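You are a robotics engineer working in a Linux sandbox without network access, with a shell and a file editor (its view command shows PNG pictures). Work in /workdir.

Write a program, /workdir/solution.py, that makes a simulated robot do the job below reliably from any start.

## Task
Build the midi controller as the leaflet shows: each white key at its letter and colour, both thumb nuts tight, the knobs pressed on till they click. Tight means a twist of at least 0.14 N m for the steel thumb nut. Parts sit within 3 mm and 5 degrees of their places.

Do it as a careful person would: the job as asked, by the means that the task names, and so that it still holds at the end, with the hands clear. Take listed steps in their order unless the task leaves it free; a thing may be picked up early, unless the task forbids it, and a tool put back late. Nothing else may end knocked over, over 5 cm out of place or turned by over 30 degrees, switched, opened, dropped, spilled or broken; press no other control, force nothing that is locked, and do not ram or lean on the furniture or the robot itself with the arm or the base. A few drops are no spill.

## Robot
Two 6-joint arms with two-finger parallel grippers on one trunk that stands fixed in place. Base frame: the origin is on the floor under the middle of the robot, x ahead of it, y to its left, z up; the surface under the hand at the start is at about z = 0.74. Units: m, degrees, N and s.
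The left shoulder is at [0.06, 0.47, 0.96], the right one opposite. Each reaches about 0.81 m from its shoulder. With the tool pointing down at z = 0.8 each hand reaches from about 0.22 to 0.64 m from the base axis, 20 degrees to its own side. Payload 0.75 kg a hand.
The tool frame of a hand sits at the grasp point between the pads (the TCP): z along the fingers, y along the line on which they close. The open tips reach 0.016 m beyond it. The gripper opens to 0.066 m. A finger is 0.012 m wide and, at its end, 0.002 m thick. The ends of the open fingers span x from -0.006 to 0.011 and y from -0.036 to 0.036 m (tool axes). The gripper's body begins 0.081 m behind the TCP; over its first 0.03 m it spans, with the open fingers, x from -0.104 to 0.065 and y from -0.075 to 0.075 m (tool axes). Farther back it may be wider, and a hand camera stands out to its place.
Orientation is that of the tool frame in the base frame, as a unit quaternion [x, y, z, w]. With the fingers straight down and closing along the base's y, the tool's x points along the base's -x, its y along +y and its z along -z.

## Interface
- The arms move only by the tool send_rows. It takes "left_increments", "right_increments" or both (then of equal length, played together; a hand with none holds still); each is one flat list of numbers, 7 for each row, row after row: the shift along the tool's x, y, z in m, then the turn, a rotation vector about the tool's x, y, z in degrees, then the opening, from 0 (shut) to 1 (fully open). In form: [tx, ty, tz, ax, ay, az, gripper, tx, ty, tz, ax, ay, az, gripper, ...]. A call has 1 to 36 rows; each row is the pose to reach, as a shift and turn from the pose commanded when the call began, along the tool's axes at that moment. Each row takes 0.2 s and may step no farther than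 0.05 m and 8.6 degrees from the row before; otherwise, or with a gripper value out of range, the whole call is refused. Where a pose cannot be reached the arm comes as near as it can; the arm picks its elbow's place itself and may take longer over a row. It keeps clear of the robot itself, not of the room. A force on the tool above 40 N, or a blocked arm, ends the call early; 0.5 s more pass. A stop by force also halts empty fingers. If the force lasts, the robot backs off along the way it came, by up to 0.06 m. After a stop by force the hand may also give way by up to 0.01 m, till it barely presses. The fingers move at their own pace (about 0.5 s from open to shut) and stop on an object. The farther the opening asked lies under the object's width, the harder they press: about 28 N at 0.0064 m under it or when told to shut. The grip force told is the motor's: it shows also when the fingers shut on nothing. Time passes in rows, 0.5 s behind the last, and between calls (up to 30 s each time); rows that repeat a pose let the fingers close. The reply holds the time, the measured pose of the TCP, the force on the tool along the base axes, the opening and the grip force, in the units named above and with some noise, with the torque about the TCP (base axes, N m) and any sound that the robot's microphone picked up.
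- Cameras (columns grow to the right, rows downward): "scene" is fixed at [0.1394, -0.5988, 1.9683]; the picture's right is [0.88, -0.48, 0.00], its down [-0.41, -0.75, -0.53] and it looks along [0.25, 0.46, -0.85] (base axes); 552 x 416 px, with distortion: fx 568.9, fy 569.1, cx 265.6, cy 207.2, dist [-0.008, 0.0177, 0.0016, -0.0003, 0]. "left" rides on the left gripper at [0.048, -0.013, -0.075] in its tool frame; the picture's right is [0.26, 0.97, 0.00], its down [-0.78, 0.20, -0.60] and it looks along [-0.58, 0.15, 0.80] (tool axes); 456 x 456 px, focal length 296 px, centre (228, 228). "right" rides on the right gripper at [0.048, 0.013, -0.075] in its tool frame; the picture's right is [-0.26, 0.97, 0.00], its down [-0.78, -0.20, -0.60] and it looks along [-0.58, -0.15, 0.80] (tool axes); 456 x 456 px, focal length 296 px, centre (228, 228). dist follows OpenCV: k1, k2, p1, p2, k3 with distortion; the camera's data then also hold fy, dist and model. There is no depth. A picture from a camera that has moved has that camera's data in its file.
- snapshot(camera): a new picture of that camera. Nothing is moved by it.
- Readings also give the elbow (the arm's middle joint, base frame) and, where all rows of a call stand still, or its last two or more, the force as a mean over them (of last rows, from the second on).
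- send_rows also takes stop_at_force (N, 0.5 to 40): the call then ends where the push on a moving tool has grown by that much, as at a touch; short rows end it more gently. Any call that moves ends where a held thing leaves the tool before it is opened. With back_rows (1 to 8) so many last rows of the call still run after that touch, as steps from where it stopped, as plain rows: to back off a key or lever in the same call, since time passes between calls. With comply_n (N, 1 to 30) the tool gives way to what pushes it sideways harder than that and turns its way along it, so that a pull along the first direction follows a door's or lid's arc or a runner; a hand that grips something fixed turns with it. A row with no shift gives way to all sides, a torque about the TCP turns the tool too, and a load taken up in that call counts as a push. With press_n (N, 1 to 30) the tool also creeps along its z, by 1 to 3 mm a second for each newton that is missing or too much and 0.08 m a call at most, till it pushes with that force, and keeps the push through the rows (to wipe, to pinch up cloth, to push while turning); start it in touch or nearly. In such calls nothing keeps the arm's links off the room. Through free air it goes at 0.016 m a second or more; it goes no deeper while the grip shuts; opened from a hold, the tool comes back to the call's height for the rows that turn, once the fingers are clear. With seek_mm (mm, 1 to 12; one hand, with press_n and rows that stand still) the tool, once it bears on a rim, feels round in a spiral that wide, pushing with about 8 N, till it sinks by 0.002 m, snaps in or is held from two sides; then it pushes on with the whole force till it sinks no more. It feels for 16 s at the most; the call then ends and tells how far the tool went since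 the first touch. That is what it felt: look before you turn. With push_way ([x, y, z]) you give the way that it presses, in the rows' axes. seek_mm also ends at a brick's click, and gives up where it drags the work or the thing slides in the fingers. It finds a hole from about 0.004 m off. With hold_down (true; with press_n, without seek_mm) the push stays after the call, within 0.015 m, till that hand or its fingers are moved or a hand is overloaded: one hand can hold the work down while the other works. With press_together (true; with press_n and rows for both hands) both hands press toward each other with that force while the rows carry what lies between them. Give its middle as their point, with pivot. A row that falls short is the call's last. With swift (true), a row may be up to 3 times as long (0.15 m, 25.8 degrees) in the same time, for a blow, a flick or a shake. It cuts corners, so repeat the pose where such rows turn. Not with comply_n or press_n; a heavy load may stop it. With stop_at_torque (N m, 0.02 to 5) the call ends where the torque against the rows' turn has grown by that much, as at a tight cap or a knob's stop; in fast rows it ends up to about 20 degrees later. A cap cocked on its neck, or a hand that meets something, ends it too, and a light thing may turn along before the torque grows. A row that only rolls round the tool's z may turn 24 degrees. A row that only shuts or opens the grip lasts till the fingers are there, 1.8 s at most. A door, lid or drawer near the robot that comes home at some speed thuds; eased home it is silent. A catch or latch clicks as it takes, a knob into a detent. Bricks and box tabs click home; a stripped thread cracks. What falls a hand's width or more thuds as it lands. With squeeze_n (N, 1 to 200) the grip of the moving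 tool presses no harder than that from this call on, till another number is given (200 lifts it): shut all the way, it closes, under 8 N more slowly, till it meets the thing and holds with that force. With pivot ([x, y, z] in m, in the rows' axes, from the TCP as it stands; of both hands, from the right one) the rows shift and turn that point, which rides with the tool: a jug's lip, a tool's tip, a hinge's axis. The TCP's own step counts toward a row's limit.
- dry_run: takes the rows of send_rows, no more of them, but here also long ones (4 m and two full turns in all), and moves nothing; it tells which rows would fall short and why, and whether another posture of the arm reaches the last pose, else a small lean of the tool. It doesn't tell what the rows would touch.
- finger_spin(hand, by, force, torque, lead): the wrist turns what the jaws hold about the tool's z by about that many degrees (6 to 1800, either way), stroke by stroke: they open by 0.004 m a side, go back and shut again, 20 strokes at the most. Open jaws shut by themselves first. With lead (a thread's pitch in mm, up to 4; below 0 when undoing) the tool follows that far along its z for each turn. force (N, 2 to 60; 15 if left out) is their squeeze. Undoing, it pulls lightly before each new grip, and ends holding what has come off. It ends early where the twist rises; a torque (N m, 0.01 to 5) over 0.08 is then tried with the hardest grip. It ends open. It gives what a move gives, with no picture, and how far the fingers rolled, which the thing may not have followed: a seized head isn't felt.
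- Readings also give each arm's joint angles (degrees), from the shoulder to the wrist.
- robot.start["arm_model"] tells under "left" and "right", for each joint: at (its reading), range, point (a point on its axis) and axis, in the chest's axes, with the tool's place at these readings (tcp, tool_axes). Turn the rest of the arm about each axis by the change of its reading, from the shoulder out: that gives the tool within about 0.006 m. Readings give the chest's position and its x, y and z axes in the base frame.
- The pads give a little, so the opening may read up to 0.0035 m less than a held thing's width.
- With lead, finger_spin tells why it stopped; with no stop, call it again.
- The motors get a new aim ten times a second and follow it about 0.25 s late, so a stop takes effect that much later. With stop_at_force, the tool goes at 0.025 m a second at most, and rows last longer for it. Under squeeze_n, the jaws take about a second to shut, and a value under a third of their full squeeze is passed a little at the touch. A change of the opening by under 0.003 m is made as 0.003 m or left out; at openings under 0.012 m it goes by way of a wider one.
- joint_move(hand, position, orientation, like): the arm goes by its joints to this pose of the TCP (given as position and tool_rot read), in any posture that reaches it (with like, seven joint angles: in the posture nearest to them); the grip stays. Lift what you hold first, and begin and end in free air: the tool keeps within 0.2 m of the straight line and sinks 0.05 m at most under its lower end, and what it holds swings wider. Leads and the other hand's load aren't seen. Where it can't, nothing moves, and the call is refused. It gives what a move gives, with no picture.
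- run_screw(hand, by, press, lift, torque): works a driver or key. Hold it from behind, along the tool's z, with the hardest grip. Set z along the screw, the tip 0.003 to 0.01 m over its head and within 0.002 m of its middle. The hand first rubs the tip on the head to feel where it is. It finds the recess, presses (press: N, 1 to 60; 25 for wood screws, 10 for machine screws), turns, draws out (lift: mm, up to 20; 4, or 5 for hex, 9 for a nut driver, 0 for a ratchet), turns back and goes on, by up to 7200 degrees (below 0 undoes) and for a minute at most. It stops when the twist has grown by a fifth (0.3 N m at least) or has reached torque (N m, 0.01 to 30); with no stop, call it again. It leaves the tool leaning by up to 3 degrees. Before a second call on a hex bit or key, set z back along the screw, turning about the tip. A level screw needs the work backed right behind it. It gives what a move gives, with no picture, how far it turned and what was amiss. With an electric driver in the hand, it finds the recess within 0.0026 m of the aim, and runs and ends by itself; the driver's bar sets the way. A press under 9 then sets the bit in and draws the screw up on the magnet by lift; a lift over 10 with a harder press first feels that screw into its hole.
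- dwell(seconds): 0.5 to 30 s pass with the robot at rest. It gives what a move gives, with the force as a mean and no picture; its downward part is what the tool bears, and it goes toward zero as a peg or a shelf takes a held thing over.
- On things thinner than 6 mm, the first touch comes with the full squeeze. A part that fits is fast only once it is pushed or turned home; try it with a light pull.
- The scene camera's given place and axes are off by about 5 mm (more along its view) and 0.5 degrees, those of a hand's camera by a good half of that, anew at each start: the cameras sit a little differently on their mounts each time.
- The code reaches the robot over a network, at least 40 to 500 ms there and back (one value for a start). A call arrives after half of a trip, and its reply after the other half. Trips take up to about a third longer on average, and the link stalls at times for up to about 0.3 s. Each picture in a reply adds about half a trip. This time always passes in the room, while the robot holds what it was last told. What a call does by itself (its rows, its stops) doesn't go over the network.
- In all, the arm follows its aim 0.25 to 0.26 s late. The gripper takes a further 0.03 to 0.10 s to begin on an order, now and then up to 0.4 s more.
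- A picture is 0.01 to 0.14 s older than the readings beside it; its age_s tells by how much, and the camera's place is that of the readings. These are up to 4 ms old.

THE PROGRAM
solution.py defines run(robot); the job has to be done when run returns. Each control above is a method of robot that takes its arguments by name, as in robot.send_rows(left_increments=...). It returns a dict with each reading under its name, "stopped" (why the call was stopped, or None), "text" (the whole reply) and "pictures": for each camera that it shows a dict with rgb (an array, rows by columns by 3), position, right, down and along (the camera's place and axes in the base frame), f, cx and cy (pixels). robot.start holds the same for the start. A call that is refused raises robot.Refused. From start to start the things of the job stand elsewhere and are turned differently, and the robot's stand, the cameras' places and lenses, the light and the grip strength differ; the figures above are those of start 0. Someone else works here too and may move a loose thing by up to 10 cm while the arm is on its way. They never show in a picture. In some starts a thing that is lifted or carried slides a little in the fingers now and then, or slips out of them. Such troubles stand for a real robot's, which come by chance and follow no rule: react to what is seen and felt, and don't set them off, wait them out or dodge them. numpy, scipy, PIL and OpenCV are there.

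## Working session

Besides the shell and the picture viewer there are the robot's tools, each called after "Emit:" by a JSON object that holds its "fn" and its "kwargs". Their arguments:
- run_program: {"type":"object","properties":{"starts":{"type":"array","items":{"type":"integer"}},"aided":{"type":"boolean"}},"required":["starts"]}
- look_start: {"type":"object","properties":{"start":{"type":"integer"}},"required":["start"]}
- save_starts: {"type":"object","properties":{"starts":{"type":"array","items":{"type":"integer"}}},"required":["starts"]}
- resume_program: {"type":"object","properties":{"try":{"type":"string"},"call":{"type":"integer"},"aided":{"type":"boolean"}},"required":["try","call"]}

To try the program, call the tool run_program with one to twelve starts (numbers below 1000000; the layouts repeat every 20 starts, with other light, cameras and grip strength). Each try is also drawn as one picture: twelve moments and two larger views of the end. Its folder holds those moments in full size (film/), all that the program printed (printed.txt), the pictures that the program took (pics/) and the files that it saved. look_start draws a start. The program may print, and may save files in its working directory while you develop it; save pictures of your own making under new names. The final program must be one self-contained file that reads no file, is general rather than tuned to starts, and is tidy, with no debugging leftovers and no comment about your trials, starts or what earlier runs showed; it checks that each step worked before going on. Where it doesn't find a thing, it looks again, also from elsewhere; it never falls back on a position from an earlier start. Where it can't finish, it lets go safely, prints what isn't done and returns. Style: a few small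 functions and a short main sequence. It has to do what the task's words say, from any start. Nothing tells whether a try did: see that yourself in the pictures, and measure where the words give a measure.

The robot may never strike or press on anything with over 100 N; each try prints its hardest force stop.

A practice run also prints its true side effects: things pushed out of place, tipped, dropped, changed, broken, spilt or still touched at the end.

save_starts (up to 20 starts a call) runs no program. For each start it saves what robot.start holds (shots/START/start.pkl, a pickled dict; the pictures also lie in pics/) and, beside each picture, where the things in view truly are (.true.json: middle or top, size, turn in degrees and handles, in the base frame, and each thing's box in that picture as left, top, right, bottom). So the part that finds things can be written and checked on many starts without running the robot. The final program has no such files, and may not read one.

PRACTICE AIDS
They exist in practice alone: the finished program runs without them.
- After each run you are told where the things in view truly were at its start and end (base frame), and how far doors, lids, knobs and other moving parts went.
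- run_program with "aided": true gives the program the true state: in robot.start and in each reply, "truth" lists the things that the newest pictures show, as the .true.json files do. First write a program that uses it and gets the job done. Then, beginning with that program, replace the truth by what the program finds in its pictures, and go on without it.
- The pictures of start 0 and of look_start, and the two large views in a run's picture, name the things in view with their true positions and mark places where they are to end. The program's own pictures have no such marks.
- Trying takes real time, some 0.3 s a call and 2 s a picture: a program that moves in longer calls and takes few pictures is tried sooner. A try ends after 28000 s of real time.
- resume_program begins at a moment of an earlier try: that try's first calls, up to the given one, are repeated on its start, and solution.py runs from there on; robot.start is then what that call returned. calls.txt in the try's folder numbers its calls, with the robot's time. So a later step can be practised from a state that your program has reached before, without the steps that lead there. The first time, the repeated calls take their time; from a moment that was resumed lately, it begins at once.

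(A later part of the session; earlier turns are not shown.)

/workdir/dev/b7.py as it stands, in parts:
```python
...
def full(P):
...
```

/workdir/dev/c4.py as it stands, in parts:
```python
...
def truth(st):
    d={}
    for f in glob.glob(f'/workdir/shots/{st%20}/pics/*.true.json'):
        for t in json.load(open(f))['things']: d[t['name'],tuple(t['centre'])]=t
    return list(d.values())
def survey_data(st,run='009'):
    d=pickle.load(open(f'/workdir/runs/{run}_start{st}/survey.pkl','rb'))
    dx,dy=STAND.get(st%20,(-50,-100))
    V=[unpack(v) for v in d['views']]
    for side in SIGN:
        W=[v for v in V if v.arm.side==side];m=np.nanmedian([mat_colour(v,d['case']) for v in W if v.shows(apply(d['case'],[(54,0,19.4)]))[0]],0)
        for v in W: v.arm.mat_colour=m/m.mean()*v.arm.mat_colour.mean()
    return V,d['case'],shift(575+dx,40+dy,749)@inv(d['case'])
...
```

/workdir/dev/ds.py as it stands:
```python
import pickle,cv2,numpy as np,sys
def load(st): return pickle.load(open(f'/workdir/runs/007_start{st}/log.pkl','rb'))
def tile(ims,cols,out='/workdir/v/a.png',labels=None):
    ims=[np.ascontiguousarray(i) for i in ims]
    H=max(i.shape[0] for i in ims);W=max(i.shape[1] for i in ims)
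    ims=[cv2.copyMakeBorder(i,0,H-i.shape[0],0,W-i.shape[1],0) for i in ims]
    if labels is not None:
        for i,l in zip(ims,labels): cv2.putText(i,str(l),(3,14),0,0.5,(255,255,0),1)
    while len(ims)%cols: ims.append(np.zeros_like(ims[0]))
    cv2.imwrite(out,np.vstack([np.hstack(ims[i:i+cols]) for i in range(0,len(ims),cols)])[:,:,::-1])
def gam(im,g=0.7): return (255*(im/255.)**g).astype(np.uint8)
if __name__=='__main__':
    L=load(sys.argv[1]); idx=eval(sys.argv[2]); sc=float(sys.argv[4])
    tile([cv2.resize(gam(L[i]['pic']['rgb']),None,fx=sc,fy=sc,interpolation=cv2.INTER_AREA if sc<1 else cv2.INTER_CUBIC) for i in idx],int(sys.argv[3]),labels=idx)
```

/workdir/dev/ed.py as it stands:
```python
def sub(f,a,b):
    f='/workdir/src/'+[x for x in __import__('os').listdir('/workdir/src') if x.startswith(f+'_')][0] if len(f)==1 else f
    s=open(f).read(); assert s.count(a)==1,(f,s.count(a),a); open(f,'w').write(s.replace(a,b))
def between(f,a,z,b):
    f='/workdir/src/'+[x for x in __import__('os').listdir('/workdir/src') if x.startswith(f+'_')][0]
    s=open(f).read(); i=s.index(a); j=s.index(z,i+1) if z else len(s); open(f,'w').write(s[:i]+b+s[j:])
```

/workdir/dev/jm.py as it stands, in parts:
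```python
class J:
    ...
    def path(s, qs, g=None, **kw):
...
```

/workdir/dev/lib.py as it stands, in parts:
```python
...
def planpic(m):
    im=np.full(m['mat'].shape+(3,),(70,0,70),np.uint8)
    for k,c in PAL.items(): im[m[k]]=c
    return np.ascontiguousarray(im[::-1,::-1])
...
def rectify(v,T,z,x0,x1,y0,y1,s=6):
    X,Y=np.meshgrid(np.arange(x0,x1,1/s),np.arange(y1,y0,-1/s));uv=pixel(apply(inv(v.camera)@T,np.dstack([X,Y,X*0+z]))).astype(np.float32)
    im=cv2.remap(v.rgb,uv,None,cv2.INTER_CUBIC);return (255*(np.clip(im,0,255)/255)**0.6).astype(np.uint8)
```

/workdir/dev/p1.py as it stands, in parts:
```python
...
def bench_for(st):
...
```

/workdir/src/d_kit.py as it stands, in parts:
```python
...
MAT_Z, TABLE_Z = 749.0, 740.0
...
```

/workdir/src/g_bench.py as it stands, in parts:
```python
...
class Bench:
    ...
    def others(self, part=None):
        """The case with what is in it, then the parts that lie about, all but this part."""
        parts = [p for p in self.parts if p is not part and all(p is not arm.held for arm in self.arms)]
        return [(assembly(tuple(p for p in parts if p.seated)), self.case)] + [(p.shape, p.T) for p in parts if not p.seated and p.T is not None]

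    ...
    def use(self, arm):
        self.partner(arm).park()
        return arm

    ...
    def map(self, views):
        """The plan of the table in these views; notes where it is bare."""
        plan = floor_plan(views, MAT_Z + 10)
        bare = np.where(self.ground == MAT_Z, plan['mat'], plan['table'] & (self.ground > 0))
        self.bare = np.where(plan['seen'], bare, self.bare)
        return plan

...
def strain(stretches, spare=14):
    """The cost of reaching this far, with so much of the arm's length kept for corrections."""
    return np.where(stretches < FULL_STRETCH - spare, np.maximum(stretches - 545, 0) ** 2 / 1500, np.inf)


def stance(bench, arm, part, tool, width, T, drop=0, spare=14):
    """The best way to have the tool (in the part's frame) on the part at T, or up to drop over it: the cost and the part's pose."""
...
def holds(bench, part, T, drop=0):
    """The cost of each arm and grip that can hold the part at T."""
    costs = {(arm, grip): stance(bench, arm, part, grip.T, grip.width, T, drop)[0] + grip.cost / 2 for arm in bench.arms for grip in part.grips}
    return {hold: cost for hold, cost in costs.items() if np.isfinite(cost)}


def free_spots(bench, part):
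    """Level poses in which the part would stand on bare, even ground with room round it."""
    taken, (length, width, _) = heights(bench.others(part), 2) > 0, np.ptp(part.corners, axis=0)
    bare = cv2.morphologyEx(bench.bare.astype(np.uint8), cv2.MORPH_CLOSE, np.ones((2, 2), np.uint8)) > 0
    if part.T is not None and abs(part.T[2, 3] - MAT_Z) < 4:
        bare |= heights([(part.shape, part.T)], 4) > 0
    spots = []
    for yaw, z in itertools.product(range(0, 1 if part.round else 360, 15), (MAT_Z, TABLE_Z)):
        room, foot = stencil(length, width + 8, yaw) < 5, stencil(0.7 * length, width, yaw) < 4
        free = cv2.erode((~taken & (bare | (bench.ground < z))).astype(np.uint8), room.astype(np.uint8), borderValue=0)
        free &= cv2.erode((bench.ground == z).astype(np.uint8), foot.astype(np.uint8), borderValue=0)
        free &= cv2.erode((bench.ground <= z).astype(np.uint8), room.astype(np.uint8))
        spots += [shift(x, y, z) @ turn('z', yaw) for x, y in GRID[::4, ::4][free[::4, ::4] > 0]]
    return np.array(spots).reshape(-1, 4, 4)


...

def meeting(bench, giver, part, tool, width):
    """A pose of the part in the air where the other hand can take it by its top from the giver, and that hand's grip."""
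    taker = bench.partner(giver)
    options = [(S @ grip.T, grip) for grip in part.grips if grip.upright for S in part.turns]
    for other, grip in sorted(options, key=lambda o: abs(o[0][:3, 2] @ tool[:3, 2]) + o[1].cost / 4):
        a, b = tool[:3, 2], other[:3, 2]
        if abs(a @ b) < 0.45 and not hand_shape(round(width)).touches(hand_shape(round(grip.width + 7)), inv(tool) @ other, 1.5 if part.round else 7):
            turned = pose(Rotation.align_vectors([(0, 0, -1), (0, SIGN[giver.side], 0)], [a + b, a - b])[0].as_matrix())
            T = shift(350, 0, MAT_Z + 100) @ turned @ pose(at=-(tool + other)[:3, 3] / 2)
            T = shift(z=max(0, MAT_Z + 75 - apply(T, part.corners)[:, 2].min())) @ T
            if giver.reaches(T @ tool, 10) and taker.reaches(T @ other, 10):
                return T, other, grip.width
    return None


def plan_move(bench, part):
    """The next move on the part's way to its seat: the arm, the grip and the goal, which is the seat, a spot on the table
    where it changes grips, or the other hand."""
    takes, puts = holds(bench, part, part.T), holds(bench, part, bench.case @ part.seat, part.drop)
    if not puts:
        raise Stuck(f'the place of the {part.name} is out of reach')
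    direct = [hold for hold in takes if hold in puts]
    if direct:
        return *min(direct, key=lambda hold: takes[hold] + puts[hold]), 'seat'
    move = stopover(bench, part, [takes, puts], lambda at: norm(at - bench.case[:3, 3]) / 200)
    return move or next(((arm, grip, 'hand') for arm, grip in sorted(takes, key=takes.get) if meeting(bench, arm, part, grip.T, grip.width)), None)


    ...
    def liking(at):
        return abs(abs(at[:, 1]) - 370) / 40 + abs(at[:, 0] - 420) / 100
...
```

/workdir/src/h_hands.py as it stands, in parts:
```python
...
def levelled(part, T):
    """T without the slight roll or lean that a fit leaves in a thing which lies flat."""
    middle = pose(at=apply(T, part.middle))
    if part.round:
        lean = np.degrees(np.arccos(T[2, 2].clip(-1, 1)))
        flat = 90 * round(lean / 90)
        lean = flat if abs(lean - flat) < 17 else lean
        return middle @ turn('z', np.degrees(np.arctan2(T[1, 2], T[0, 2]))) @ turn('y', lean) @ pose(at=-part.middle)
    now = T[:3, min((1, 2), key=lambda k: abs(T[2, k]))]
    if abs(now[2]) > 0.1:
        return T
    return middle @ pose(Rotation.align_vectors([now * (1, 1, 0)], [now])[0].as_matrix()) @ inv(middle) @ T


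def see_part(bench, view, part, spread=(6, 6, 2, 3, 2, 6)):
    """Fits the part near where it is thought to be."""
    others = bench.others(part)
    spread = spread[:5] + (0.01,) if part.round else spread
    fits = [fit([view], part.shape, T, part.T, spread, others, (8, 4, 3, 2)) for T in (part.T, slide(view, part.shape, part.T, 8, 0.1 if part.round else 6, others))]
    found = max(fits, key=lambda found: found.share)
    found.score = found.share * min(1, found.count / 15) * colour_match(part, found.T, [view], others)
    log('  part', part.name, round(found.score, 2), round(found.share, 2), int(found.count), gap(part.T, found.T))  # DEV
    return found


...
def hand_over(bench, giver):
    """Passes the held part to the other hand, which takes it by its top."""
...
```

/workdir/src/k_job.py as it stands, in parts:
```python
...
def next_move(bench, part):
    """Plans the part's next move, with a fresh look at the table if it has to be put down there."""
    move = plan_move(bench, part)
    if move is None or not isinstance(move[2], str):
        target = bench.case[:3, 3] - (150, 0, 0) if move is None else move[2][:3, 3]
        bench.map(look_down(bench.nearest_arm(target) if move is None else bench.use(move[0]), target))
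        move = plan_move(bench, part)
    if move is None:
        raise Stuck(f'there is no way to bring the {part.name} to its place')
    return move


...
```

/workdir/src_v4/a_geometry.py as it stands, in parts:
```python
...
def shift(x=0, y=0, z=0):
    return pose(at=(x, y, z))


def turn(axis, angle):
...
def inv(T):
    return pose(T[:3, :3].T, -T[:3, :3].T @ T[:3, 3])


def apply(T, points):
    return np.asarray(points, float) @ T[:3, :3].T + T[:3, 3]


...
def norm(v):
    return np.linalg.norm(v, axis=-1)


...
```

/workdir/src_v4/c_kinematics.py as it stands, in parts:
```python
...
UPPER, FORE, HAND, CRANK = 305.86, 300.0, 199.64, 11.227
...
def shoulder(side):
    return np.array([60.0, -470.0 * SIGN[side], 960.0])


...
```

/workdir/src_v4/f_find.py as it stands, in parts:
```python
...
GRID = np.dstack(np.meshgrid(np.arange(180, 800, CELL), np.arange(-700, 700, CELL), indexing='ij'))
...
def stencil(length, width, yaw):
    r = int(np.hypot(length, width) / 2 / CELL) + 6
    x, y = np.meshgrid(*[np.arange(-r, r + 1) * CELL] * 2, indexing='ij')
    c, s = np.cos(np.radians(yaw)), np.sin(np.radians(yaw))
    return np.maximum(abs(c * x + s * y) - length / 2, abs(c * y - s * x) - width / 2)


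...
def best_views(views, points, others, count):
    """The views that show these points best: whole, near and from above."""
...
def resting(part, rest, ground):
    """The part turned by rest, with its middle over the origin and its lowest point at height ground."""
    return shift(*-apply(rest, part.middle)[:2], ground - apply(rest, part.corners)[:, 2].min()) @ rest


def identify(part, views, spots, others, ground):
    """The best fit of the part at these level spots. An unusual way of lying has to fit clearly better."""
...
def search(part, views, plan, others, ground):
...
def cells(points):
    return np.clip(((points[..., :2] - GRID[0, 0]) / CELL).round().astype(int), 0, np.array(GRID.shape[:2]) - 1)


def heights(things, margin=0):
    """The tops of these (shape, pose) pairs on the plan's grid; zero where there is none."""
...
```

```bash
cd /workdir; cat dev/lib.py dev/p1.py dev/c4.py dev/ed.py dev/sh.py; ls runs shots | head -150
```

```text
import glob,pickle,sys,os,time
for _f in sorted(glob.glob('/workdir/src/*.py')):
    if os.path.basename(_f)<os.environ.get('UPTO','z'): exec(compile(open(_f).read(),_f,'exec'))
from ds import load,tile,gam
np.set_printoptions(suppress=True,precision=2,linewidth=170)
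def given(p): return pose(Rotation.from_matrix(np.array([p['right'],p['down'],p['along']]).T).as_matrix(),np.array(p['position'])*1000)
def nominal_mount(side):
    s={'left':-1,'right':1}[side]
    return shift(48.2,12.75*s,-74.6)@turn('z',-90+14.85*s)@turn('x',36.68)@turn('z',180)
def draw(view,items,sc=2,others=(),mask=False):
    im=cv2.resize(gam(view.rgb.astype(np.uint8)),None,fx=sc,fy=sc,interpolation=cv2.INTER_CUBIC)
    if mask:
        m=cv2.resize(view.covered.astype(np.uint8),None,fx=sc,fy=sc); cv2.drawContours(im,cv2.findContours(m,cv2.RETR_LIST,cv2.CHAIN_APPROX_NONE)[0],-1,(255,0,255),1)
    for k,(shape,T) in enumerate(items):
        rows=view.edges(shape,T,others)
        if not len(rows): continue
        uv,n,_=view.project(rows,T)
        for p in (uv+0.5)*sc-0.5: cv2.circle(im,tuple((p*16).round().astype(int)),12,[(0,255,255),(255,255,0),(255,0,255),(0,255,0)][k%4],-1,cv2.LINE_AA,4)
    return im
def bundle(make,P,free,obs,iters=3,prior=3.0,bloom=True,verbose=True,reaches=(4,2)):
    """obs: list of dict(view,T,others,spread[,prior]); refines geometry P[free] with per-view poses eliminated."""
    P=dict(P);P0=dict(P)
    for it in range(iters):
        S=make(P);Sd=[]
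        for k in free:
            Q=dict(P);Q[k]+=1e-3;Sd.append(make(Q))
        n=len(free)+1;H=np.zeros((n,n));g=np.zeros(n);E=[];sh=[]
        for o in obs:
            v=o['view'];sp=o.get('spread',[10,10,10,3,3,3]);f=fit(v,S,o['T'],o.get('prior',o['T']),sp,o.get('others',()),reaches=reaches);o['T']=f.T;o['fit']=f
            if not f.count: continue
            eye=apply(inv(f.T),v.camera[:3,3]);allr=S.outline(eye)
            rows,found,normal,w=f.found
            idx=np.array([np.argmin(norm(allr[:,:6]-r[:6])) for r in rows])
            uv,nn,m=v.project(allr[idx],f.T);e=((found-uv)*normal).sum(1);J=np.einsum('ni,nij->nj',normal,m)
            G=np.zeros((len(e),n))
            for j,sd in enumerate(Sd):
                a=sd.outline(eye)
                if len(a)==len(allr): G[:,j]=((v.project(a[idx],f.T)[0]-uv)*normal).sum(1)/1e-3
            if bloom:
                c=v.colours(np.stack([found+1.5*normal,found-1.5*normal],1)).mean(2);G[:,-1]=(c[:,1]-c[:,0])/(c.sum(1)+20)*2
            A=np.linalg.inv(J.T@(J*w[:,None])+np.diag(1/np.array(sp,float)**2));B=J.T@(G*w[:,None])
            H+=G.T@(G*w[:,None])-B.T@A@B;g+=G.T@(w*e)-B.T@A@(J.T@(w*e)-gap(o.get('prior',f.T),f.T)/np.array(sp,float)**2);E.append(np.sqrt((w*e*e).sum()/w.sum()));sh.append(f.share)
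        H+=np.eye(n)/prior**2;g[:-1]-=np.array([P[k]-P0[k] for k in free])/prior**2
        d=np.linalg.solve(H,g)
        for k,x in zip(free,d): P[k]+=x
    sd=np.sqrt(np.diag(np.linalg.inv(H)))
    if verbose: print('rms',np.mean(E).round(3),'share',np.mean(sh).round(3),'bloom',d[-1].round(2),' '.join(f'{k}={P[k]:.2f}'+(f'({s:.1f})' if s>0.1 else '') for k,s in zip(free,sd)))
    return P
_L={}
def dsview(st,i,margin=4):
    if 'cal' not in _L: _L['cal']=pickle.load(open('/workdir/dev/cal.pkl','rb'))
    if st not in _L: _L[st]=load(st)
    c=_L['cal'][st,i];e=_L[st][i]
    v=View(e['pic']['rgb'],c['cam'],finger_mask(c['mount'],e['read'][e['side']+'_gripper_width']*1000,margin));v.cal=c;v.truth=e['truth'];return v
def plan_view(v,T,xr,yr,res,grid=10):
    """picture of plane z=0 of T; x to the right, y up"""
    X,Y=np.meshgrid(np.arange(xr[0],xr[1],res),np.arange(yr[1],yr[0],-res))
    uv=pixel(apply(inv(v.camera)@T,np.dstack([X,Y,0*X]))).astype(np.float32)
    im=gam(np.clip(cv2.remap(v.rgb,uv,None,cv2.INTER_CUBIC),0,255))
    for x in np.arange(np.ceil(xr[0]/grid)*grid,xr[1],grid):
        u=int((x-xr[0])/res);im[-5:,u]=(0,255,255);cv2.putText(im,'%d'%x,(u-8,im.shape[0]-7),0,0.3,(0,255,255))
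    for y in np.arange(np.ceil(yr[0]/grid)*grid,yr[1],grid):
        u=min(int((yr[1]-y)/res),len(im)-1);im[u,:5]=(0,255,255);cv2.putText(im,'%d'%y,(6,u+3),0,0.3,(0,255,255))
    return im
class _A: pass
def unpack(d):
    if d['rgb'].ndim<3: d=d|dict(rgb=cv2.imdecode(d['rgb'],1))
    v=View(d['rgb'],d['camera'],np.unpackbits(d['covered'])[:456*456].reshape(456,456)>0);v.q=d['q'];v.tool=d['tool'];v.arm=_A();v.arm.mat_colour=d['mat'];v.arm.side=d['side'];v.arm.mount=d['mount'];return v
PAL=dict(mat=(90,120,90),grey=(20,20,20),wood=(200,170,110),cheek=(130,70,40),felt=(230,0,0),blue=(60,110,220),orange=(255,140,0),green=(0,220,0),white=(255,255,255))
def planpic(m):
    im=np.full(m['mat'].shape+(3,),(70,0,70),np.uint8)
    for k,c in PAL.items(): im[m[k]]=c
    return np.ascontiguousarray(im[::-1,::-1])
def log(*a,**k): pass
def shot(*a): pass
def save(*a): pass
def trace(*a): pass
class FR:
    def __init__(s): s.start=pickle.load(open('/workdir/shots/0/start.pkl','rb'))
def bench_from(run,tag):
    D=pickle.load(open(glob.glob(f'/workdir/runs/{run}')[0]+f'/ck_{tag}.pkl','rb'));b=Bench(FR())
    for k in('case','home','ground','bare'): setattr(b,k,D[k])
    for p,d in zip(b.parts,D['parts']): vars(p).update(d)
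    for a,d in zip(b.arms,D['arms']): vars(a).update(d);a.held=None if d['held'] is None else b.parts[d['held']]
    b.part={p.name:p for p in b.parts};return b
def pic_view(b,run,name,opening=66):
    import json
    f=glob.glob(f'/workdir/runs/{run}')[0]+'/pics/'+name;j=json.load(open(f+'.json'));a=b.arms['right' in name]
    q=inverse(a.side,pose(at=-a.camera_bias)@camera_pose(j)@inv(a.nominal_mount))
    v=View(cv2.imread(f+'.png')[...,::-1],a.tool(q)@a.mount,finger_mask(a.mount,opening,6));v.q,v.tool,v.arm=q,a.tool(q),a;return v
def rectify(v,T,z,x0,x1,y0,y1,s=6):
    X,Y=np.meshgrid(np.arange(x0,x1,1/s),np.arange(y1,y0,-1/s));uv=pixel(apply(inv(v.camera)@T,np.dstack([X,Y,X*0+z]))).astype(np.float32)
    im=cv2.remap(v.rgb,uv,None,cv2.INTER_CUBIC);return (255*(np.clip(im,0,255)/255)**0.6).astype(np.uint8)
from c4 import *
def log(*a): pass
class FR:
    def __init__(s):
        s.start=pickle.load(open('/workdir/shots/0/start.pkl','rb'))
def bench_for(st):
    f=f'/workdir/dev/bench{st}.pkl';b=Bench(FR());d=pickle.load(open(f'/workdir/runs/009_start{st}/survey.pkl','rb'))
    for a,e in zip(b.arms,d['err']): a.base,a.mount,a.zero=a.corrections(e)
    if not os.path.exists(f):
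        V,b.case,toT=survey_data(st);b.ground=ground_plan(V);plan=b.map(V)
        for p in sorted(b.parts,key=lambda p:-np.ptp(p.corners,axis=0)[0]): b.spot(p,V,plan)
        pickle.dump((b.case,b.ground,b.bare,[p.T for p in b.parts]),open(f,'wb'))
    b.case,b.ground,b.bare,Ts=pickle.load(open(f,'rb'));b.home=b.case
    for p,T in zip(b.parts,Ts): p.T=T
    return b
import lib;lib.log=log
def vacate(b,p):
    m=heights([(p.shape,p.T)],8)>0
    if p.kind in('rail','strip'):
        m&=heights([(Bl,b.home)],1)==0
    b.bare|=m&(b.ground>0)
Bl=Shape()
for y in(-75,75): Bl.block(rect(-178,-138,y-4,y+4),0,9)
for y in(-183,-297): Bl.block(rect(-93,-57,y-4,y+4),0,9)
def desc(m): return f"{m[0].side[0].upper()}{m[1].tips[0]:.0f}/{m[1].pitch}{'f' if m[1].flip else ''}"+({'seat':'','hand':'>HAND'}[m[2]] if isinstance(m[2],str) else '>(%d,%d)'%tuple(m[2][:2,3]))
if __name__=='__main__':
  for st in eval(sys.argv[1]):
    b=bench_for(st);t0=time.time();s='';n=0
    x=np.mean([(inv(a.base)@b.case)[0,3] for a in b.arms]);pull=np.clip(x-480,0,36);target=b.case@shift(-pull)
    if pull>8:
      for p in b.parts:
        if p.T is not None and CASE.touches(p.shape,inv(target)@p.T,16):
            m=plan_aside(b,p,target);s+=f' aside {p.name[:3]}:'+(desc(m) if m else 'NONE')
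            if m: vacate(b,p);p.T=m[2]
      b.case=target
    for p in b.parts:
        u=f' [{p.name[:3]}'+(' t%d'%np.degrees(np.arccos(p.T[2,2])) if p.T is not None and p.T[2,2]<0.9 else '');plain=len(u)<6
        for k in range(4):
            if p.T is None: u+=' lost';plain=0;break
            p.T=levelled(p,p.T)
            try: m=plan_move(b,p)
            except Stuck: u+=' UNREACH';plain=0;break
            if m is None: u+=' NONE';plain=0;break
            u+=' '+desc(m);vacate(b,p);n+=1
            if isinstance(m[2],str):
                if m[2]=='seat': break
                T,tool,w=meeting(b,m[0],p,m[1].T,m[1].width);g=Grip((0,0,0),w,0,0);g.T=tool;t=b.partner(m[0]);plain=0
                m=stopover(b,p,[{(t,g):0}],lambda at:norm(at-T[:3,3])/100)
                if m is None: u+=' NOSPOT';break
                u+='>(%d,%d)'%tuple(m[2][:2,3])
            p.T=m[2]
        p.seated=True
        if not plain or k>1 or p.kind=='rail' or p.round and u[5:7]==' t' or len(sys.argv)>2: s+=u+']'
        if p.kind=='nut':
            try: a,r=best_stroke(b,p);s+=f' <{a.side[0]}{len(r)}/{np.degrees(np.arccos(-r[0][2,2])):.0f}>'
            except Stuck: s+=' <NOSTROKE>'
    print(st,round(x),f'{time.time()-t0:.0f}s',n,s,flush=True)
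from lib import *
import json
STAND={0:(0,0),10:(0,0),12:(0,0),1:(-50,0),11:(-50,0),14:(-50,0),2:(-100,-150),4:(0,-50),6:(0,-50),5:(-100,0),9:(-100,-50),16:(-100,-50),15:(-100,-100),17:(-100,-100),19:(-100,-100)}
def truth(st):
    d={}
    for f in glob.glob(f'/workdir/shots/{st%20}/pics/*.true.json'):
        for t in json.load(open(f))['things']: d[t['name'],tuple(t['centre'])]=t
    return list(d.values())
def survey_data(st,run='009'):
    d=pickle.load(open(f'/workdir/runs/{run}_start{st}/survey.pkl','rb'))
    dx,dy=STAND.get(st%20,(-50,-100))
    V=[unpack(v) for v in d['views']]
    for side in SIGN:
        W=[v for v in V if v.arm.side==side];m=np.nanmedian([mat_colour(v,d['case']) for v in W if v.shows(apply(d['case'],[(54,0,19.4)]))[0]],0)
        for v in W: v.arm.mat_colour=m/m.mean()*v.arm.mat_colour.mean()
    return V,d['case'],shift(575+dx,40+dy,749)@inv(d['case'])
if __name__=='__main__':
  ims=[]
  for st in eval(sys.argv[1]):
    V,case,toT=survey_data(st);t0=time.time()
    plan=floor_plan(V,MAT_Z+10);ground=ground_plan(V);mat=ground==TABLE_Z
    P=kit();others=[(CASE,case)];TT=truth(st);im=planpic(plan);s=''
    for p in sorted(P,key=lambda p:-np.ptp(p.corners,axis=0)[0]):
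        f=search(p,V,plan,others,ground)
        if f.T is None: s+=f' [{p.name} none]';continue
        p.T=f.T;others.append((p.shape,f.T));c=apply(toT@f.T,p.middle)
        t=min(TT,key=lambda t:norm(np.array(t['centre'])*1000-c));e=norm(np.array(t['centre'])*1000-c);tilt=np.degrees(np.arccos(f.T[2,2]))
        same=t['name'].replace('low ','')==p.name.lower() or p.kind in ('black','nut','rail') and p.kind in t['name']
        s+=f' {p.name[:2] if p.kind!="strip" else "st"}{f.score*100:.0f}'+(f'/t{tilt:.0f}' if tilt>4 else '')+('' if e<4 and same and abs(tilt-t.get('tilt',0))<5 else f'<{c[0]:.0f},{c[1]:.0f},{c[2]:.0f}>' if e>12 else f'!({e:.0f},{t.get("tilt")},{t["name"]})')
    print(st,f'{time.time()-t0:.0f}s',s)
    h=heights(others)>0;cv2.drawContours(im,cv2.findContours(h[::-1,::-1].astype(np.uint8),cv2.RETR_LIST,1)[0],-1,(255,0,255),1);cv2.drawContours(im,cv2.findContours(mat[::-1,::-1].astype(np.uint8),cv2.RETR_LIST,1)[0],-1,(0,255,255),1);ims.append(im)
  tile(ims,2,out=sys.argv[2])
def sub(f,a,b):
    f='/workdir/src/'+[x for x in __import__('os').listdir('/workdir/src') if x.startswith(f+'_')][0] if len(f)==1 else f
    s=open(f).read(); assert s.count(a)==1,(f,s.count(a),a); open(f,'w').write(s.replace(a,b))
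def between(f,a,z,b):
    f='/workdir/src/'+[x for x in __import__('os').listdir('/workdir/src') if x.startswith(f+'_')][0]
    s=open(f).read(); i=s.index(a); j=s.index(z,i+1) if z else len(s); open(f,'w').write(s[:i]+b+s[j:])
import sys,glob,cv2,numpy as np
# sh.py run [indices] [scale]
d=glob.glob(f'/workdir/runs/{sys.argv[1]}*')[0];fs=sorted(glob.glob(d+'/s[0-9]*.jpg'))
if len(sys.argv)>2 and sys.argv[2]!='-': fs=[d+'/s%03d.jpg'%i for i in eval(sys.argv[2])]
n=len(fs);c=1 if n==1 else 2 if n<=4 else 3 if n<=9 else 4;sz=min(684,1500//c)
ims=[cv2.resize(cv2.imread(f),(sz,sz),interpolation=cv2.INTER_AREA) for f in fs]
while len(ims)%c: ims.append(np.zeros_like(ims[0]))
cv2.imwrite('/workdir/v/a.png',np.vstack([np.hstack(ims[i:i+c]) for i in range(0,len(ims),c)]))
runs:
002_start0
003_start2
004_start2
005_start0
005_start2
005_start33
005_start7
006_start2
007_start13
007_start15
007_start9
008_start0
008_start2
008_start8
009_start0
009_start1
009_start13
009_start14
009_start15
009_start18
009_start2
009_start3
009_start4
009_start6
009_start7
009_start8
010_start1
011_start1
012_start1
013_start1
014_start1
015_start1
016_start1
017_start1
018_start2
019_start0
019_start1
019_start2
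020_start2
021_start1
022_start2
023_start2
024_start0
024_start1
024_start11
024_start2
024_start3
024_start5
024_start7

shots:
0
1
10
11
12
13
14
15
16
17
18
19
2
3
4
5
6
7
8
9
```

```bash
cd /workdir; cp -r src src_v5; cd dev; cat > /tmp/e.py <<'E'
from ed import *
between('g','def free_spots','def meeting','''def free_spots(bench, part, rest):
    """Poses in which the part, turned by rest, would lie on bare, even ground with room round it."""
    taken, (length, width, _) = heights(bench.others(part), 2) > 0, np.ptp(part.corners, axis=0)
    bare = cv2.morphologyEx(bench.bare.astype(np.uint8), cv2.MORPH_CLOSE, np.ones((2, 2), np.uint8)) > 0
    if part.T is not None and abs(part.T[2, 3] - MAT_Z) < 4:
        bare |= heights([(part.shape, part.T)], 4) > 0
    spots, margin = [], 4 if rest[2, 2] > 0.9 else 25
    for yaw, z in itertools.product(range(0, 360, 15 if not part.round else 360 if rest[2, 2] > 0.9 else 45), (MAT_Z, TABLE_Z)):
        room, foot = stencil(length, width + 8, yaw) < 5, stencil(0.7 * length + 2 * margin, width + 2 * margin, yaw) < 0
        free = cv2.erode((~taken & (bare | (bench.ground < z))).astype(np.uint8), room.astype(np.uint8), borderValue=0)
        free &= cv2.erode((bench.ground == z).astype(np.uint8), foot.astype(np.uint8), borderValue=0)
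        free &= cv2.erode((bench.ground <= z).astype(np.uint8), room.astype(np.uint8))
        lying = turn('z', yaw) @ resting(part, rest, z)
        spots += [shift(x, y) @ lying for x, y in GRID[::4, ::4][free[::4, ::4] > 0]]
    return np.array(spots).reshape(-1, 4, 4)


def reach_costs(part, spots, options):
    """For each spot, what each of the options (arm and grip, with a cost of its own) would cost there, going by reach alone."""
    costs = np.full((len(spots), len(options)), np.inf)
    for k, ((arm, grip), cost) in enumerate(options.items()):
        for tool in (S @ grip.T for S in part.turns):
            if (spots[0] @ tool)[2, 2] < -0.55 and abs(spots[0] @ tool)[2, 1] < 0.2:
                stretches = norm(spots[:, :3] @ tool @ (0, 0, -HAND, 1) - apply(arm.base, shoulder(arm.side)))
                costs[:, k] = np.minimum(costs[:, k], cost + strain(stretches + 2))
    return costs


def stopover(bench, part, stages, liking, rest=np.eye(4)):
    """A free spot that suits one hold of each stage, and the hold of the first stage for it."""
    spots = free_spots(bench, part, rest)
    if not len(spots) or not all(stages):
        return None
    costs = [reach_costs(part, spots, options) for options in stages]
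    total = sum(c.min(1) for c in costs) + liking(spots[:, :3, 3])
    for _ in range(40):
        k = total.argmin()
        if not np.isfinite(total[k]):
            break
        chosen = [next((hold for hold in (list(options)[i] for i in np.argsort(c[k])[:40] if np.isfinite(c[k, i]))
                        if stance(bench, hold[0], part, hold[1].T, hold[1].width + 4, spots[k])[1] is not None), None)
                  for options, c in zip(stages, costs)]
        if all(chosen):
            return *chosen[0], spots[k]
        total[(norm(spots[:, :3, 3] - spots[k, :3, 3]) < 18) & (spots[:, :3, 1] @ spots[k, :3, 1] > 0.93)] = np.inf
    return None


def lay_down(bench, part, takes):
    """A move that lays a round part on its side where a hand can then stand it up."""
    onward = {(arm, grip): grip.cost for arm in bench.arms for grip in part.grips if grip.upright}
    return stopover(bench, part, [takes, onward], lambda at: norm(at[:, :2] - (370, 0)) / 100, turn('y', 90))


''')
sub('g',"inv(tool) @ other, 1.5 if part.round else 7)","inv(tool) @ other, 7)")
sub('g',"""    options = [(S @ grip.T, grip) for grip in part.grips if grip.upright for S in part.turns]
    for other, grip in sorted(options, key=lambda o: abs(o[0][:3, 2] @ tool[:3, 2]) + o[1].cost / 4):
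        a, b = tool[:3, 2], other[:3, 2]
""","""    for grip in sorted((grip for grip in part.grips if grip.upright), key=lambda grip: abs(grip.T[:3, 2] @ tool[:3, 2]) + grip.cost / 4):
        other, a, b = grip.T, tool[:3, 2], grip.T[:3, 2]
""")
sub('g',"""    return move or next(((arm, grip, 'hand')""","""    if part.round:
        return move or lay_down(bench, part, takes)
    return move or next(((arm, grip, 'hand')""")
sub('k',"""    if move is None:
        hand_over(bench, bench.use(arm))""","""    if move is None and arm.held.round:
        move = lay_down(bench, arm.held, {(arm, held): 0})
    if move is None:
        hand_over(bench, bench.use(arm))""")
sub('h',"""def see_part(bench, view, part, spread=(6, 6, 2, 3, 2, 6)):""","""def see_part(bench, view, part):""")
sub('h',"""    spread = spread[:5] + (0.01,) if part.round else spread
""","""    spread = ((6, 6, 2, 3, 2) if part.T[2, 2] > 0.7 else (5, 5, 5, 5, 5)) + (0.01 if part.round else 6,)
""")
E
python3 /tmp/e.py 2>&1 || PYTHONPATH=. python3 /tmp/e.py; (python3 p1.py "[2,0,6,7,8]" > /tmp/p1a.txt 2>&1 &); python3 p1.py "[4,13,14,15,18]" > /tmp/p1b.txt 2>&1; sleep 20; cat /tmp/p1a.txt /tmp/p1b.txt
```

```text
Traceback (most recent call last):
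  File "/tmp/e.py", line 1, in <module>
    from ed import *
ModuleNotFoundError: No module named 'ed'
2 481 44s 24  [con R0/-18f] <r15/40> [rig t90 R9/0f>(356,-20) R2/35f] <r25/0>
0 580 36s 27  aside con:L0/6f>(508,492) [con L-60/42] <l17/25> <r13/40>
6 565 31s 25  aside con:R-15/18f>(524,-476) [con R60/-42] <l15/35> [rig t90 R9/0f>(412,-28) R3/45f] <r16/30>
7 524 31s 24  [con L-60/42] <l16/35> <r25/0>
8 530 28s 21  [con R0/-24] <l15/40> [rig lost] <r25/0> [gre t90 R2/35f]
8 530 32s 21  [con R0/-24] <l15/40> [rig lost] <r25/0> [gre t90 R2/35f]
Traceback (most recent call last):
  File "/workdir/dev/p1.py", line 28, in <module>
    b=bench_for(st);t0=time.time();s='';n=0
  File "/workdir/dev/p1.py", line 7, in bench_for
    f=f'/workdir/dev/bench{st}.pkl';b=Bench(FR());d=pickle.load(open(f'/workdir/runs/009_start{st}/survey.pkl','rb'))
                                                                ~~~~^^^^^^^^^^^^^^^^^^^^^^^^^^^^^^^^^^^^^^^^^^^^^^^^
FileNotFoundError: [Errno 2] No such file or directory: '/workdir/runs/009_start10/survey.pkl'
4 566 30s 22  aside con:R0/-12f>(420,-500) [hig t144 NONE] [con R60/-48f] <l15/35> <r16/30>
13 518 43s 24  aside con:R0/0>(420,-444) [G k L-35/18f>HAND>(404,108) L-35/0f>(396,116) R-12/24f] [con R15/-30] <l15/35> <r25/0> [ora t90 R4/50]
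14 516 31s 23  aside con:L0/0f>(420,412) [con L-15/30f] <l25/0> <r17/35> [gre t90 R4/50]
15 481 35s 22  [con R15/-24f] <l18/35> [rig t90 NONE] <r25/0>
18 527 36s 25  aside con:R0/0f>(412,-452) [A#  t90 R0/0>HAND>(340,-12) R-3/6f] [con R30/-30f] <l16/40> [rig t90 R9/0f>(364,-4) R2/35f] <r25/0>
```

```bash
cd /workdir/dev; pkill -f p1.py; cat > /tmp/q.py <<'E'
import sys;sys.path.insert(0,'/workdir/dev')
from p1 import *
for st,name in((15,'right thumb nut'),(13,'G key'),(4,'high C key')):
    b=bench_for(st);V,case,toT=survey_data(st);p=[p for p in b.parts if p.name==name][0]
    print(st,name,p.T[:3,3],apply(toT@p.T,p.middle),p.T[:3,0],p.T[:3,2],'case',b.case[:3,3])
    for t in truth(st):
        if ('nut' if 'nut' in name else name.lower()) in t['name']: print('   ',t['name'],t['centre'],t.get('tilt'))
    print(len(holds(b,p,p.T)),len(free_spots(b,p,np.eye(4))))
E
python3 /tmp/q.py; (python3 c4.py "[4,13]" /workdir/v/a.png > /tmp/c4a.txt &) ; python3 c4.py "[15,8]" /workdir/v/b.png; sleep 8; cat /tmp/c4a.txt
```

```text
15 right thumb nut [ 749.79 -567.52  747.59] [ 719.42 -579.69  747.59] [-0. -0. -1.] [-0.08 -1.    0.  ] case [474.46 -71.15 749.  ]
    steel thumb nut [0.359, -0.223, 0.757] 0
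0 4106
13 G key [366.05 138.82 744.88] [359.82 112.59 752.38] [-0.99  0.12 -0.02] [-0.02  0.    1.  ] case [524.33 -39.99 749.  ]
    g key [0.359, 0.111, 0.756] 0
142 22794
4 high C key [ 791.62 -212.39  749.82] [ 783.15 -214.45  743.68] [-0.14  0.99 -0.01] [ 0.57  0.07 -0.82] case [580.44 -15.15 749.  ]
    high c key [0.64, 0.36, 0.754] 6
0 23054
15 43s  co78 st74 C 95 D 96 E 82 F 90 G 92 A 95 B 96 hi92/t5!(1,0,high c key) C#94 D#87 F#82 G#81 A#78 le108 ri80/t80<719,-580,748> or114<273,-331,757> gr109<314,-353,757>
8 51s  co74/t20 st71 C 95 D 96 E 85 F 93/t8 G 96 A 95 B 88 hi89/t5!(2,0,high c key) C#77 D#74!(4,0,black key) F#74 G#71 A#69 le102<376,-278,757> ri44/t82<730,-724,749> or105<306,-317,748> gr93/t87<406,-429,749>
4 63s  co78 st72 C 93 D 96 E 83 F 92/t6 G 95 A 94 B 96 hi62/t145<783,-214,744> C#74 D#80 F#73 G#71 A#65 le100<453,-221,757> ri93 or116<393,-272,758> gr108<549,-327,756>
13 39s  co70 st75 C 96/t5 D 98 E 90!(4,0,e key) F 91!(4,0,f key) G 92!(4,0,g key) A 97 B 85 hi85!(5,0,high c key) C#83 D#83 F#80 G#79 A#78 le107 ri104<395,-292,757> or98/t91<298,-328,750> gr99/t11<393,-423,747>
```

View /workdir/v/a.png

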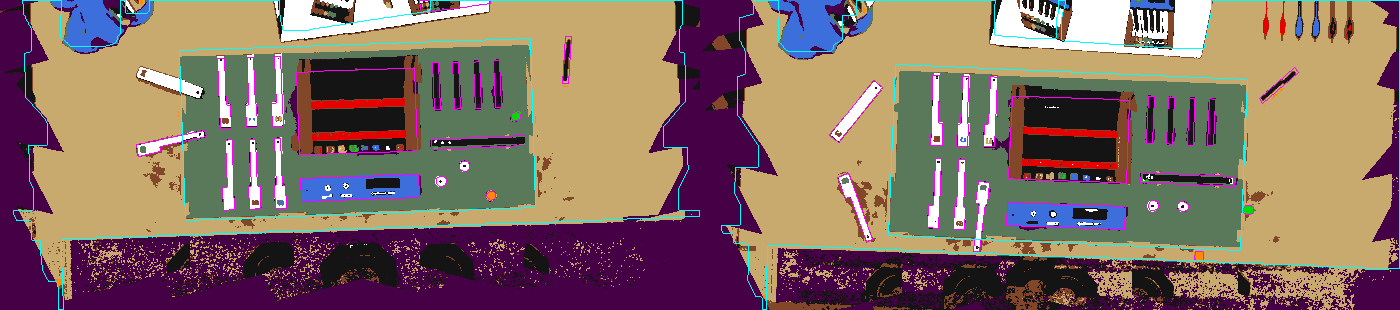

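View /workdir/v/b.png

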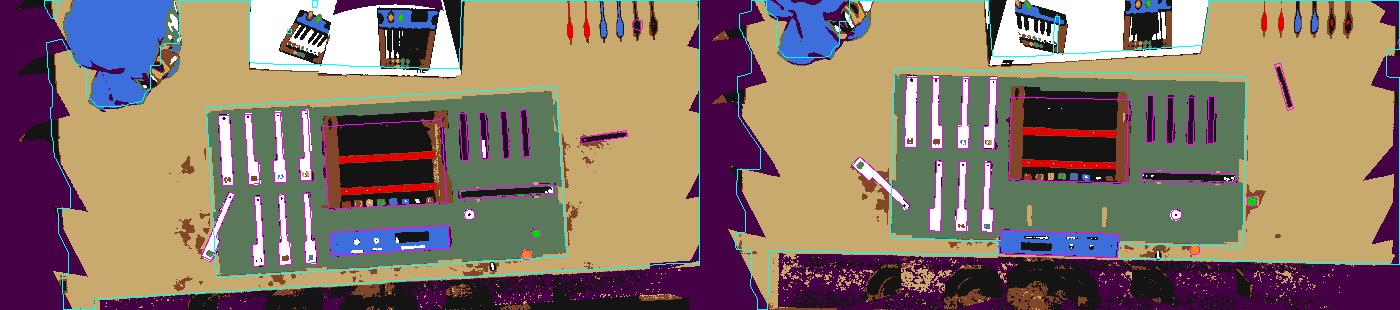

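```bash
cd /workdir/dev; cat > /tmp/q.py <<'E'
import sys;sys.path.insert(0,'/workdir/dev')
from p1 import *
import lib
R=lib.refine
def rf(part,views,T,others,span=8,swing=8):
    f=R(part,views,T,others,span,swing)
    if f.share>0.5: print('     ',apply(T,part.middle).round(),round(T[2,2],1),'share',round(f.share,2),int(f.count),'score',round(f.score,2),apply(f.T,part.middle).round())
    return f
lib.refine=rf
B=lib.bars
def bb(*a):
    r=B(*a);print('  bars',[tuple(int(x) for x in T[:2,3]) for T in r]);return r
lib.bars=bb
for st,name in((15,'right thumb nut'),(8,'right thumb nut'),(4,'high C key')):
    b=bench_for(st);V,case,toT=survey_data(st);p=[p for p in b.parts if p.name==name][0]
    print(st,name);plan=b.map(V);p.T=None;f=search(p,V,plan,b.others(p),b.ground);print(f.score)
E
python3 /tmp/q.py 2>&1 | cut -c1-200 | head -70
```

```text
15 right thumb nut
  bars [(786, -220), (656, -128), (754, 350), (742, -574), (772, -220), (666, 80)]
      [ 656. -128.  748.] 1.0 share 0.55 118 score 0.55 [ 666. -128.  749.]
      [ 742. -574.  750.] 0.0 share 0.73 76 score 0.73 [ 749. -575.  748.]
      [ 742. -574.  750.] 0.0 share 0.66 66 score 0.66 [ 751. -580.  747.]
      [ 742. -574.  750.] 0.0 share 0.54 60 score 0.54 [ 744. -575.  747.]
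0.7980529055642377
8 right thumb nut
  bars [(598, -700), (796, 366), (710, -700), (758, -224), (684, -8), (788, 78)]
      [ 758. -224.  750.] 0.0 share 0.66 83 score 0.37 [ 772. -217.  750.]
0.44278097098106983
4 high C key
  bars [(634, 360), (734, 68), (774, -210), (752, -58), (754, 58), (792, -24), (794, -98), (786, 120), (792, -46), (780, -110)]
      [634. 360. 748.] 1.0 share 0.59 389 score 0.18 [635. 356. 752.]
      [634. 360. 748.] 1.0 share 0.85 482 score 0.26 [634. 357. 754.]
      [634. 360. 751.] 0.9 share 0.71 441 score 0.21 [634. 357. 754.]
      [634. 360. 751.] 0.9 share 0.86 503 score 0.26 [634. 357. 754.]
      [634. 360. 751.] 0.9 share 0.71 440 score 0.21 [634. 357. 754.]
      [634. 360. 751.] 0.9 share 0.86 483 score 0.26 [634. 357. 754.]
      [ 774. -210.  751.] 0.9 share 0.56 227 score 0.17 [ 796. -212.  743.]
      [ 774. -210.  751.] 0.9 share 0.54 220 score 0.16 [ 796. -212.  743.]
      [634. 360. 748.] -1.0 share 0.71 204 score 0.61 [633. 359. 751.]
      [634. 360. 748.] -1.0 share 0.62 227 score 0.54 [633. 358. 749.]
      [ 774. -210.  751.] 0.0 share 0.51 254 score 0.51 [ 790. -210.  752.]
      [ 774. -210.  751.] 0.0 share 0.5 250 score 0.5 [ 791. -211.  752.]
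      [ 774. -210.  748.] -1.0 share 0.82 148 score 0.82 [ 796. -212.  744.]
      [ 774. -210.  748.] -1.0 share 0.66 144 score 0.66 [ 794. -211.  745.]
      [754.  58. 748.] -1.0 share 0.5 192 score 0.5 [751.  66. 746.]
      [786. 120. 751.] 0.0 share 0.53 165 score 0.31 [793. 118. 756.]
      [786. 120. 751.] 0.0 share 0.52 200 score 0.52 [788. 119. 753.]
0.6155115364611151
```

```bash
cd /workdir/dev; cat > /tmp/q.py <<'E'
import sys;sys.path.insert(0,'/workdir/dev')
from p1 import *
ims=[]
for st,at in((15,(268,-286)),(8,(292,-245))):
    b=bench_for(st);V,case,toT=survey_data(st);p=[p for p in b.parts if p.name=='right thumb nut'][0];p.T=None
    plan=b.map(V);i,j=cells(np.array(at));sl=np.s_[i-25:i+25,j-25:j+25]
    def show(m): return cv2.resize(np.ascontiguousarray(m[sl][::-1,::-1]),(300,300),interpolation=cv2.INTER_NEAREST)
    def sb(m): return cv2.cvtColor(show(m.astype(np.uint8)*255),cv2.COLOR_GRAY2RGB)
    v=best_views(V,np.array([[*at,750.]]),[],1)[0]
    ims+=[cv2.resize(rectify(v,shift(*at,0)@turn('z',-90),759,-50,50,-50,50,3),(300,300)),show(planpic(plan)[::-1,::-1]),sb(plan['steel']),sb(b.ground>0),sb(plan['bare'])]
    f=identify(p,V,[shift(*at)],b.others(p),np.maximum(b.ground,TABLE_Z));print(f.score,f.share,f.T[:3,3])
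tile(ims,5,out='/workdir/v/a.png')
E
python3 /tmp/q.py 2>&1 | cut -c1-200 | head -70
```

```text
0.8283145736342865 0.7530132487584422 [ 273.52 -284.72  750.21]
0.01176533231652759 0.25952384598109746 [ 287.84 -230.61  744.68]
```

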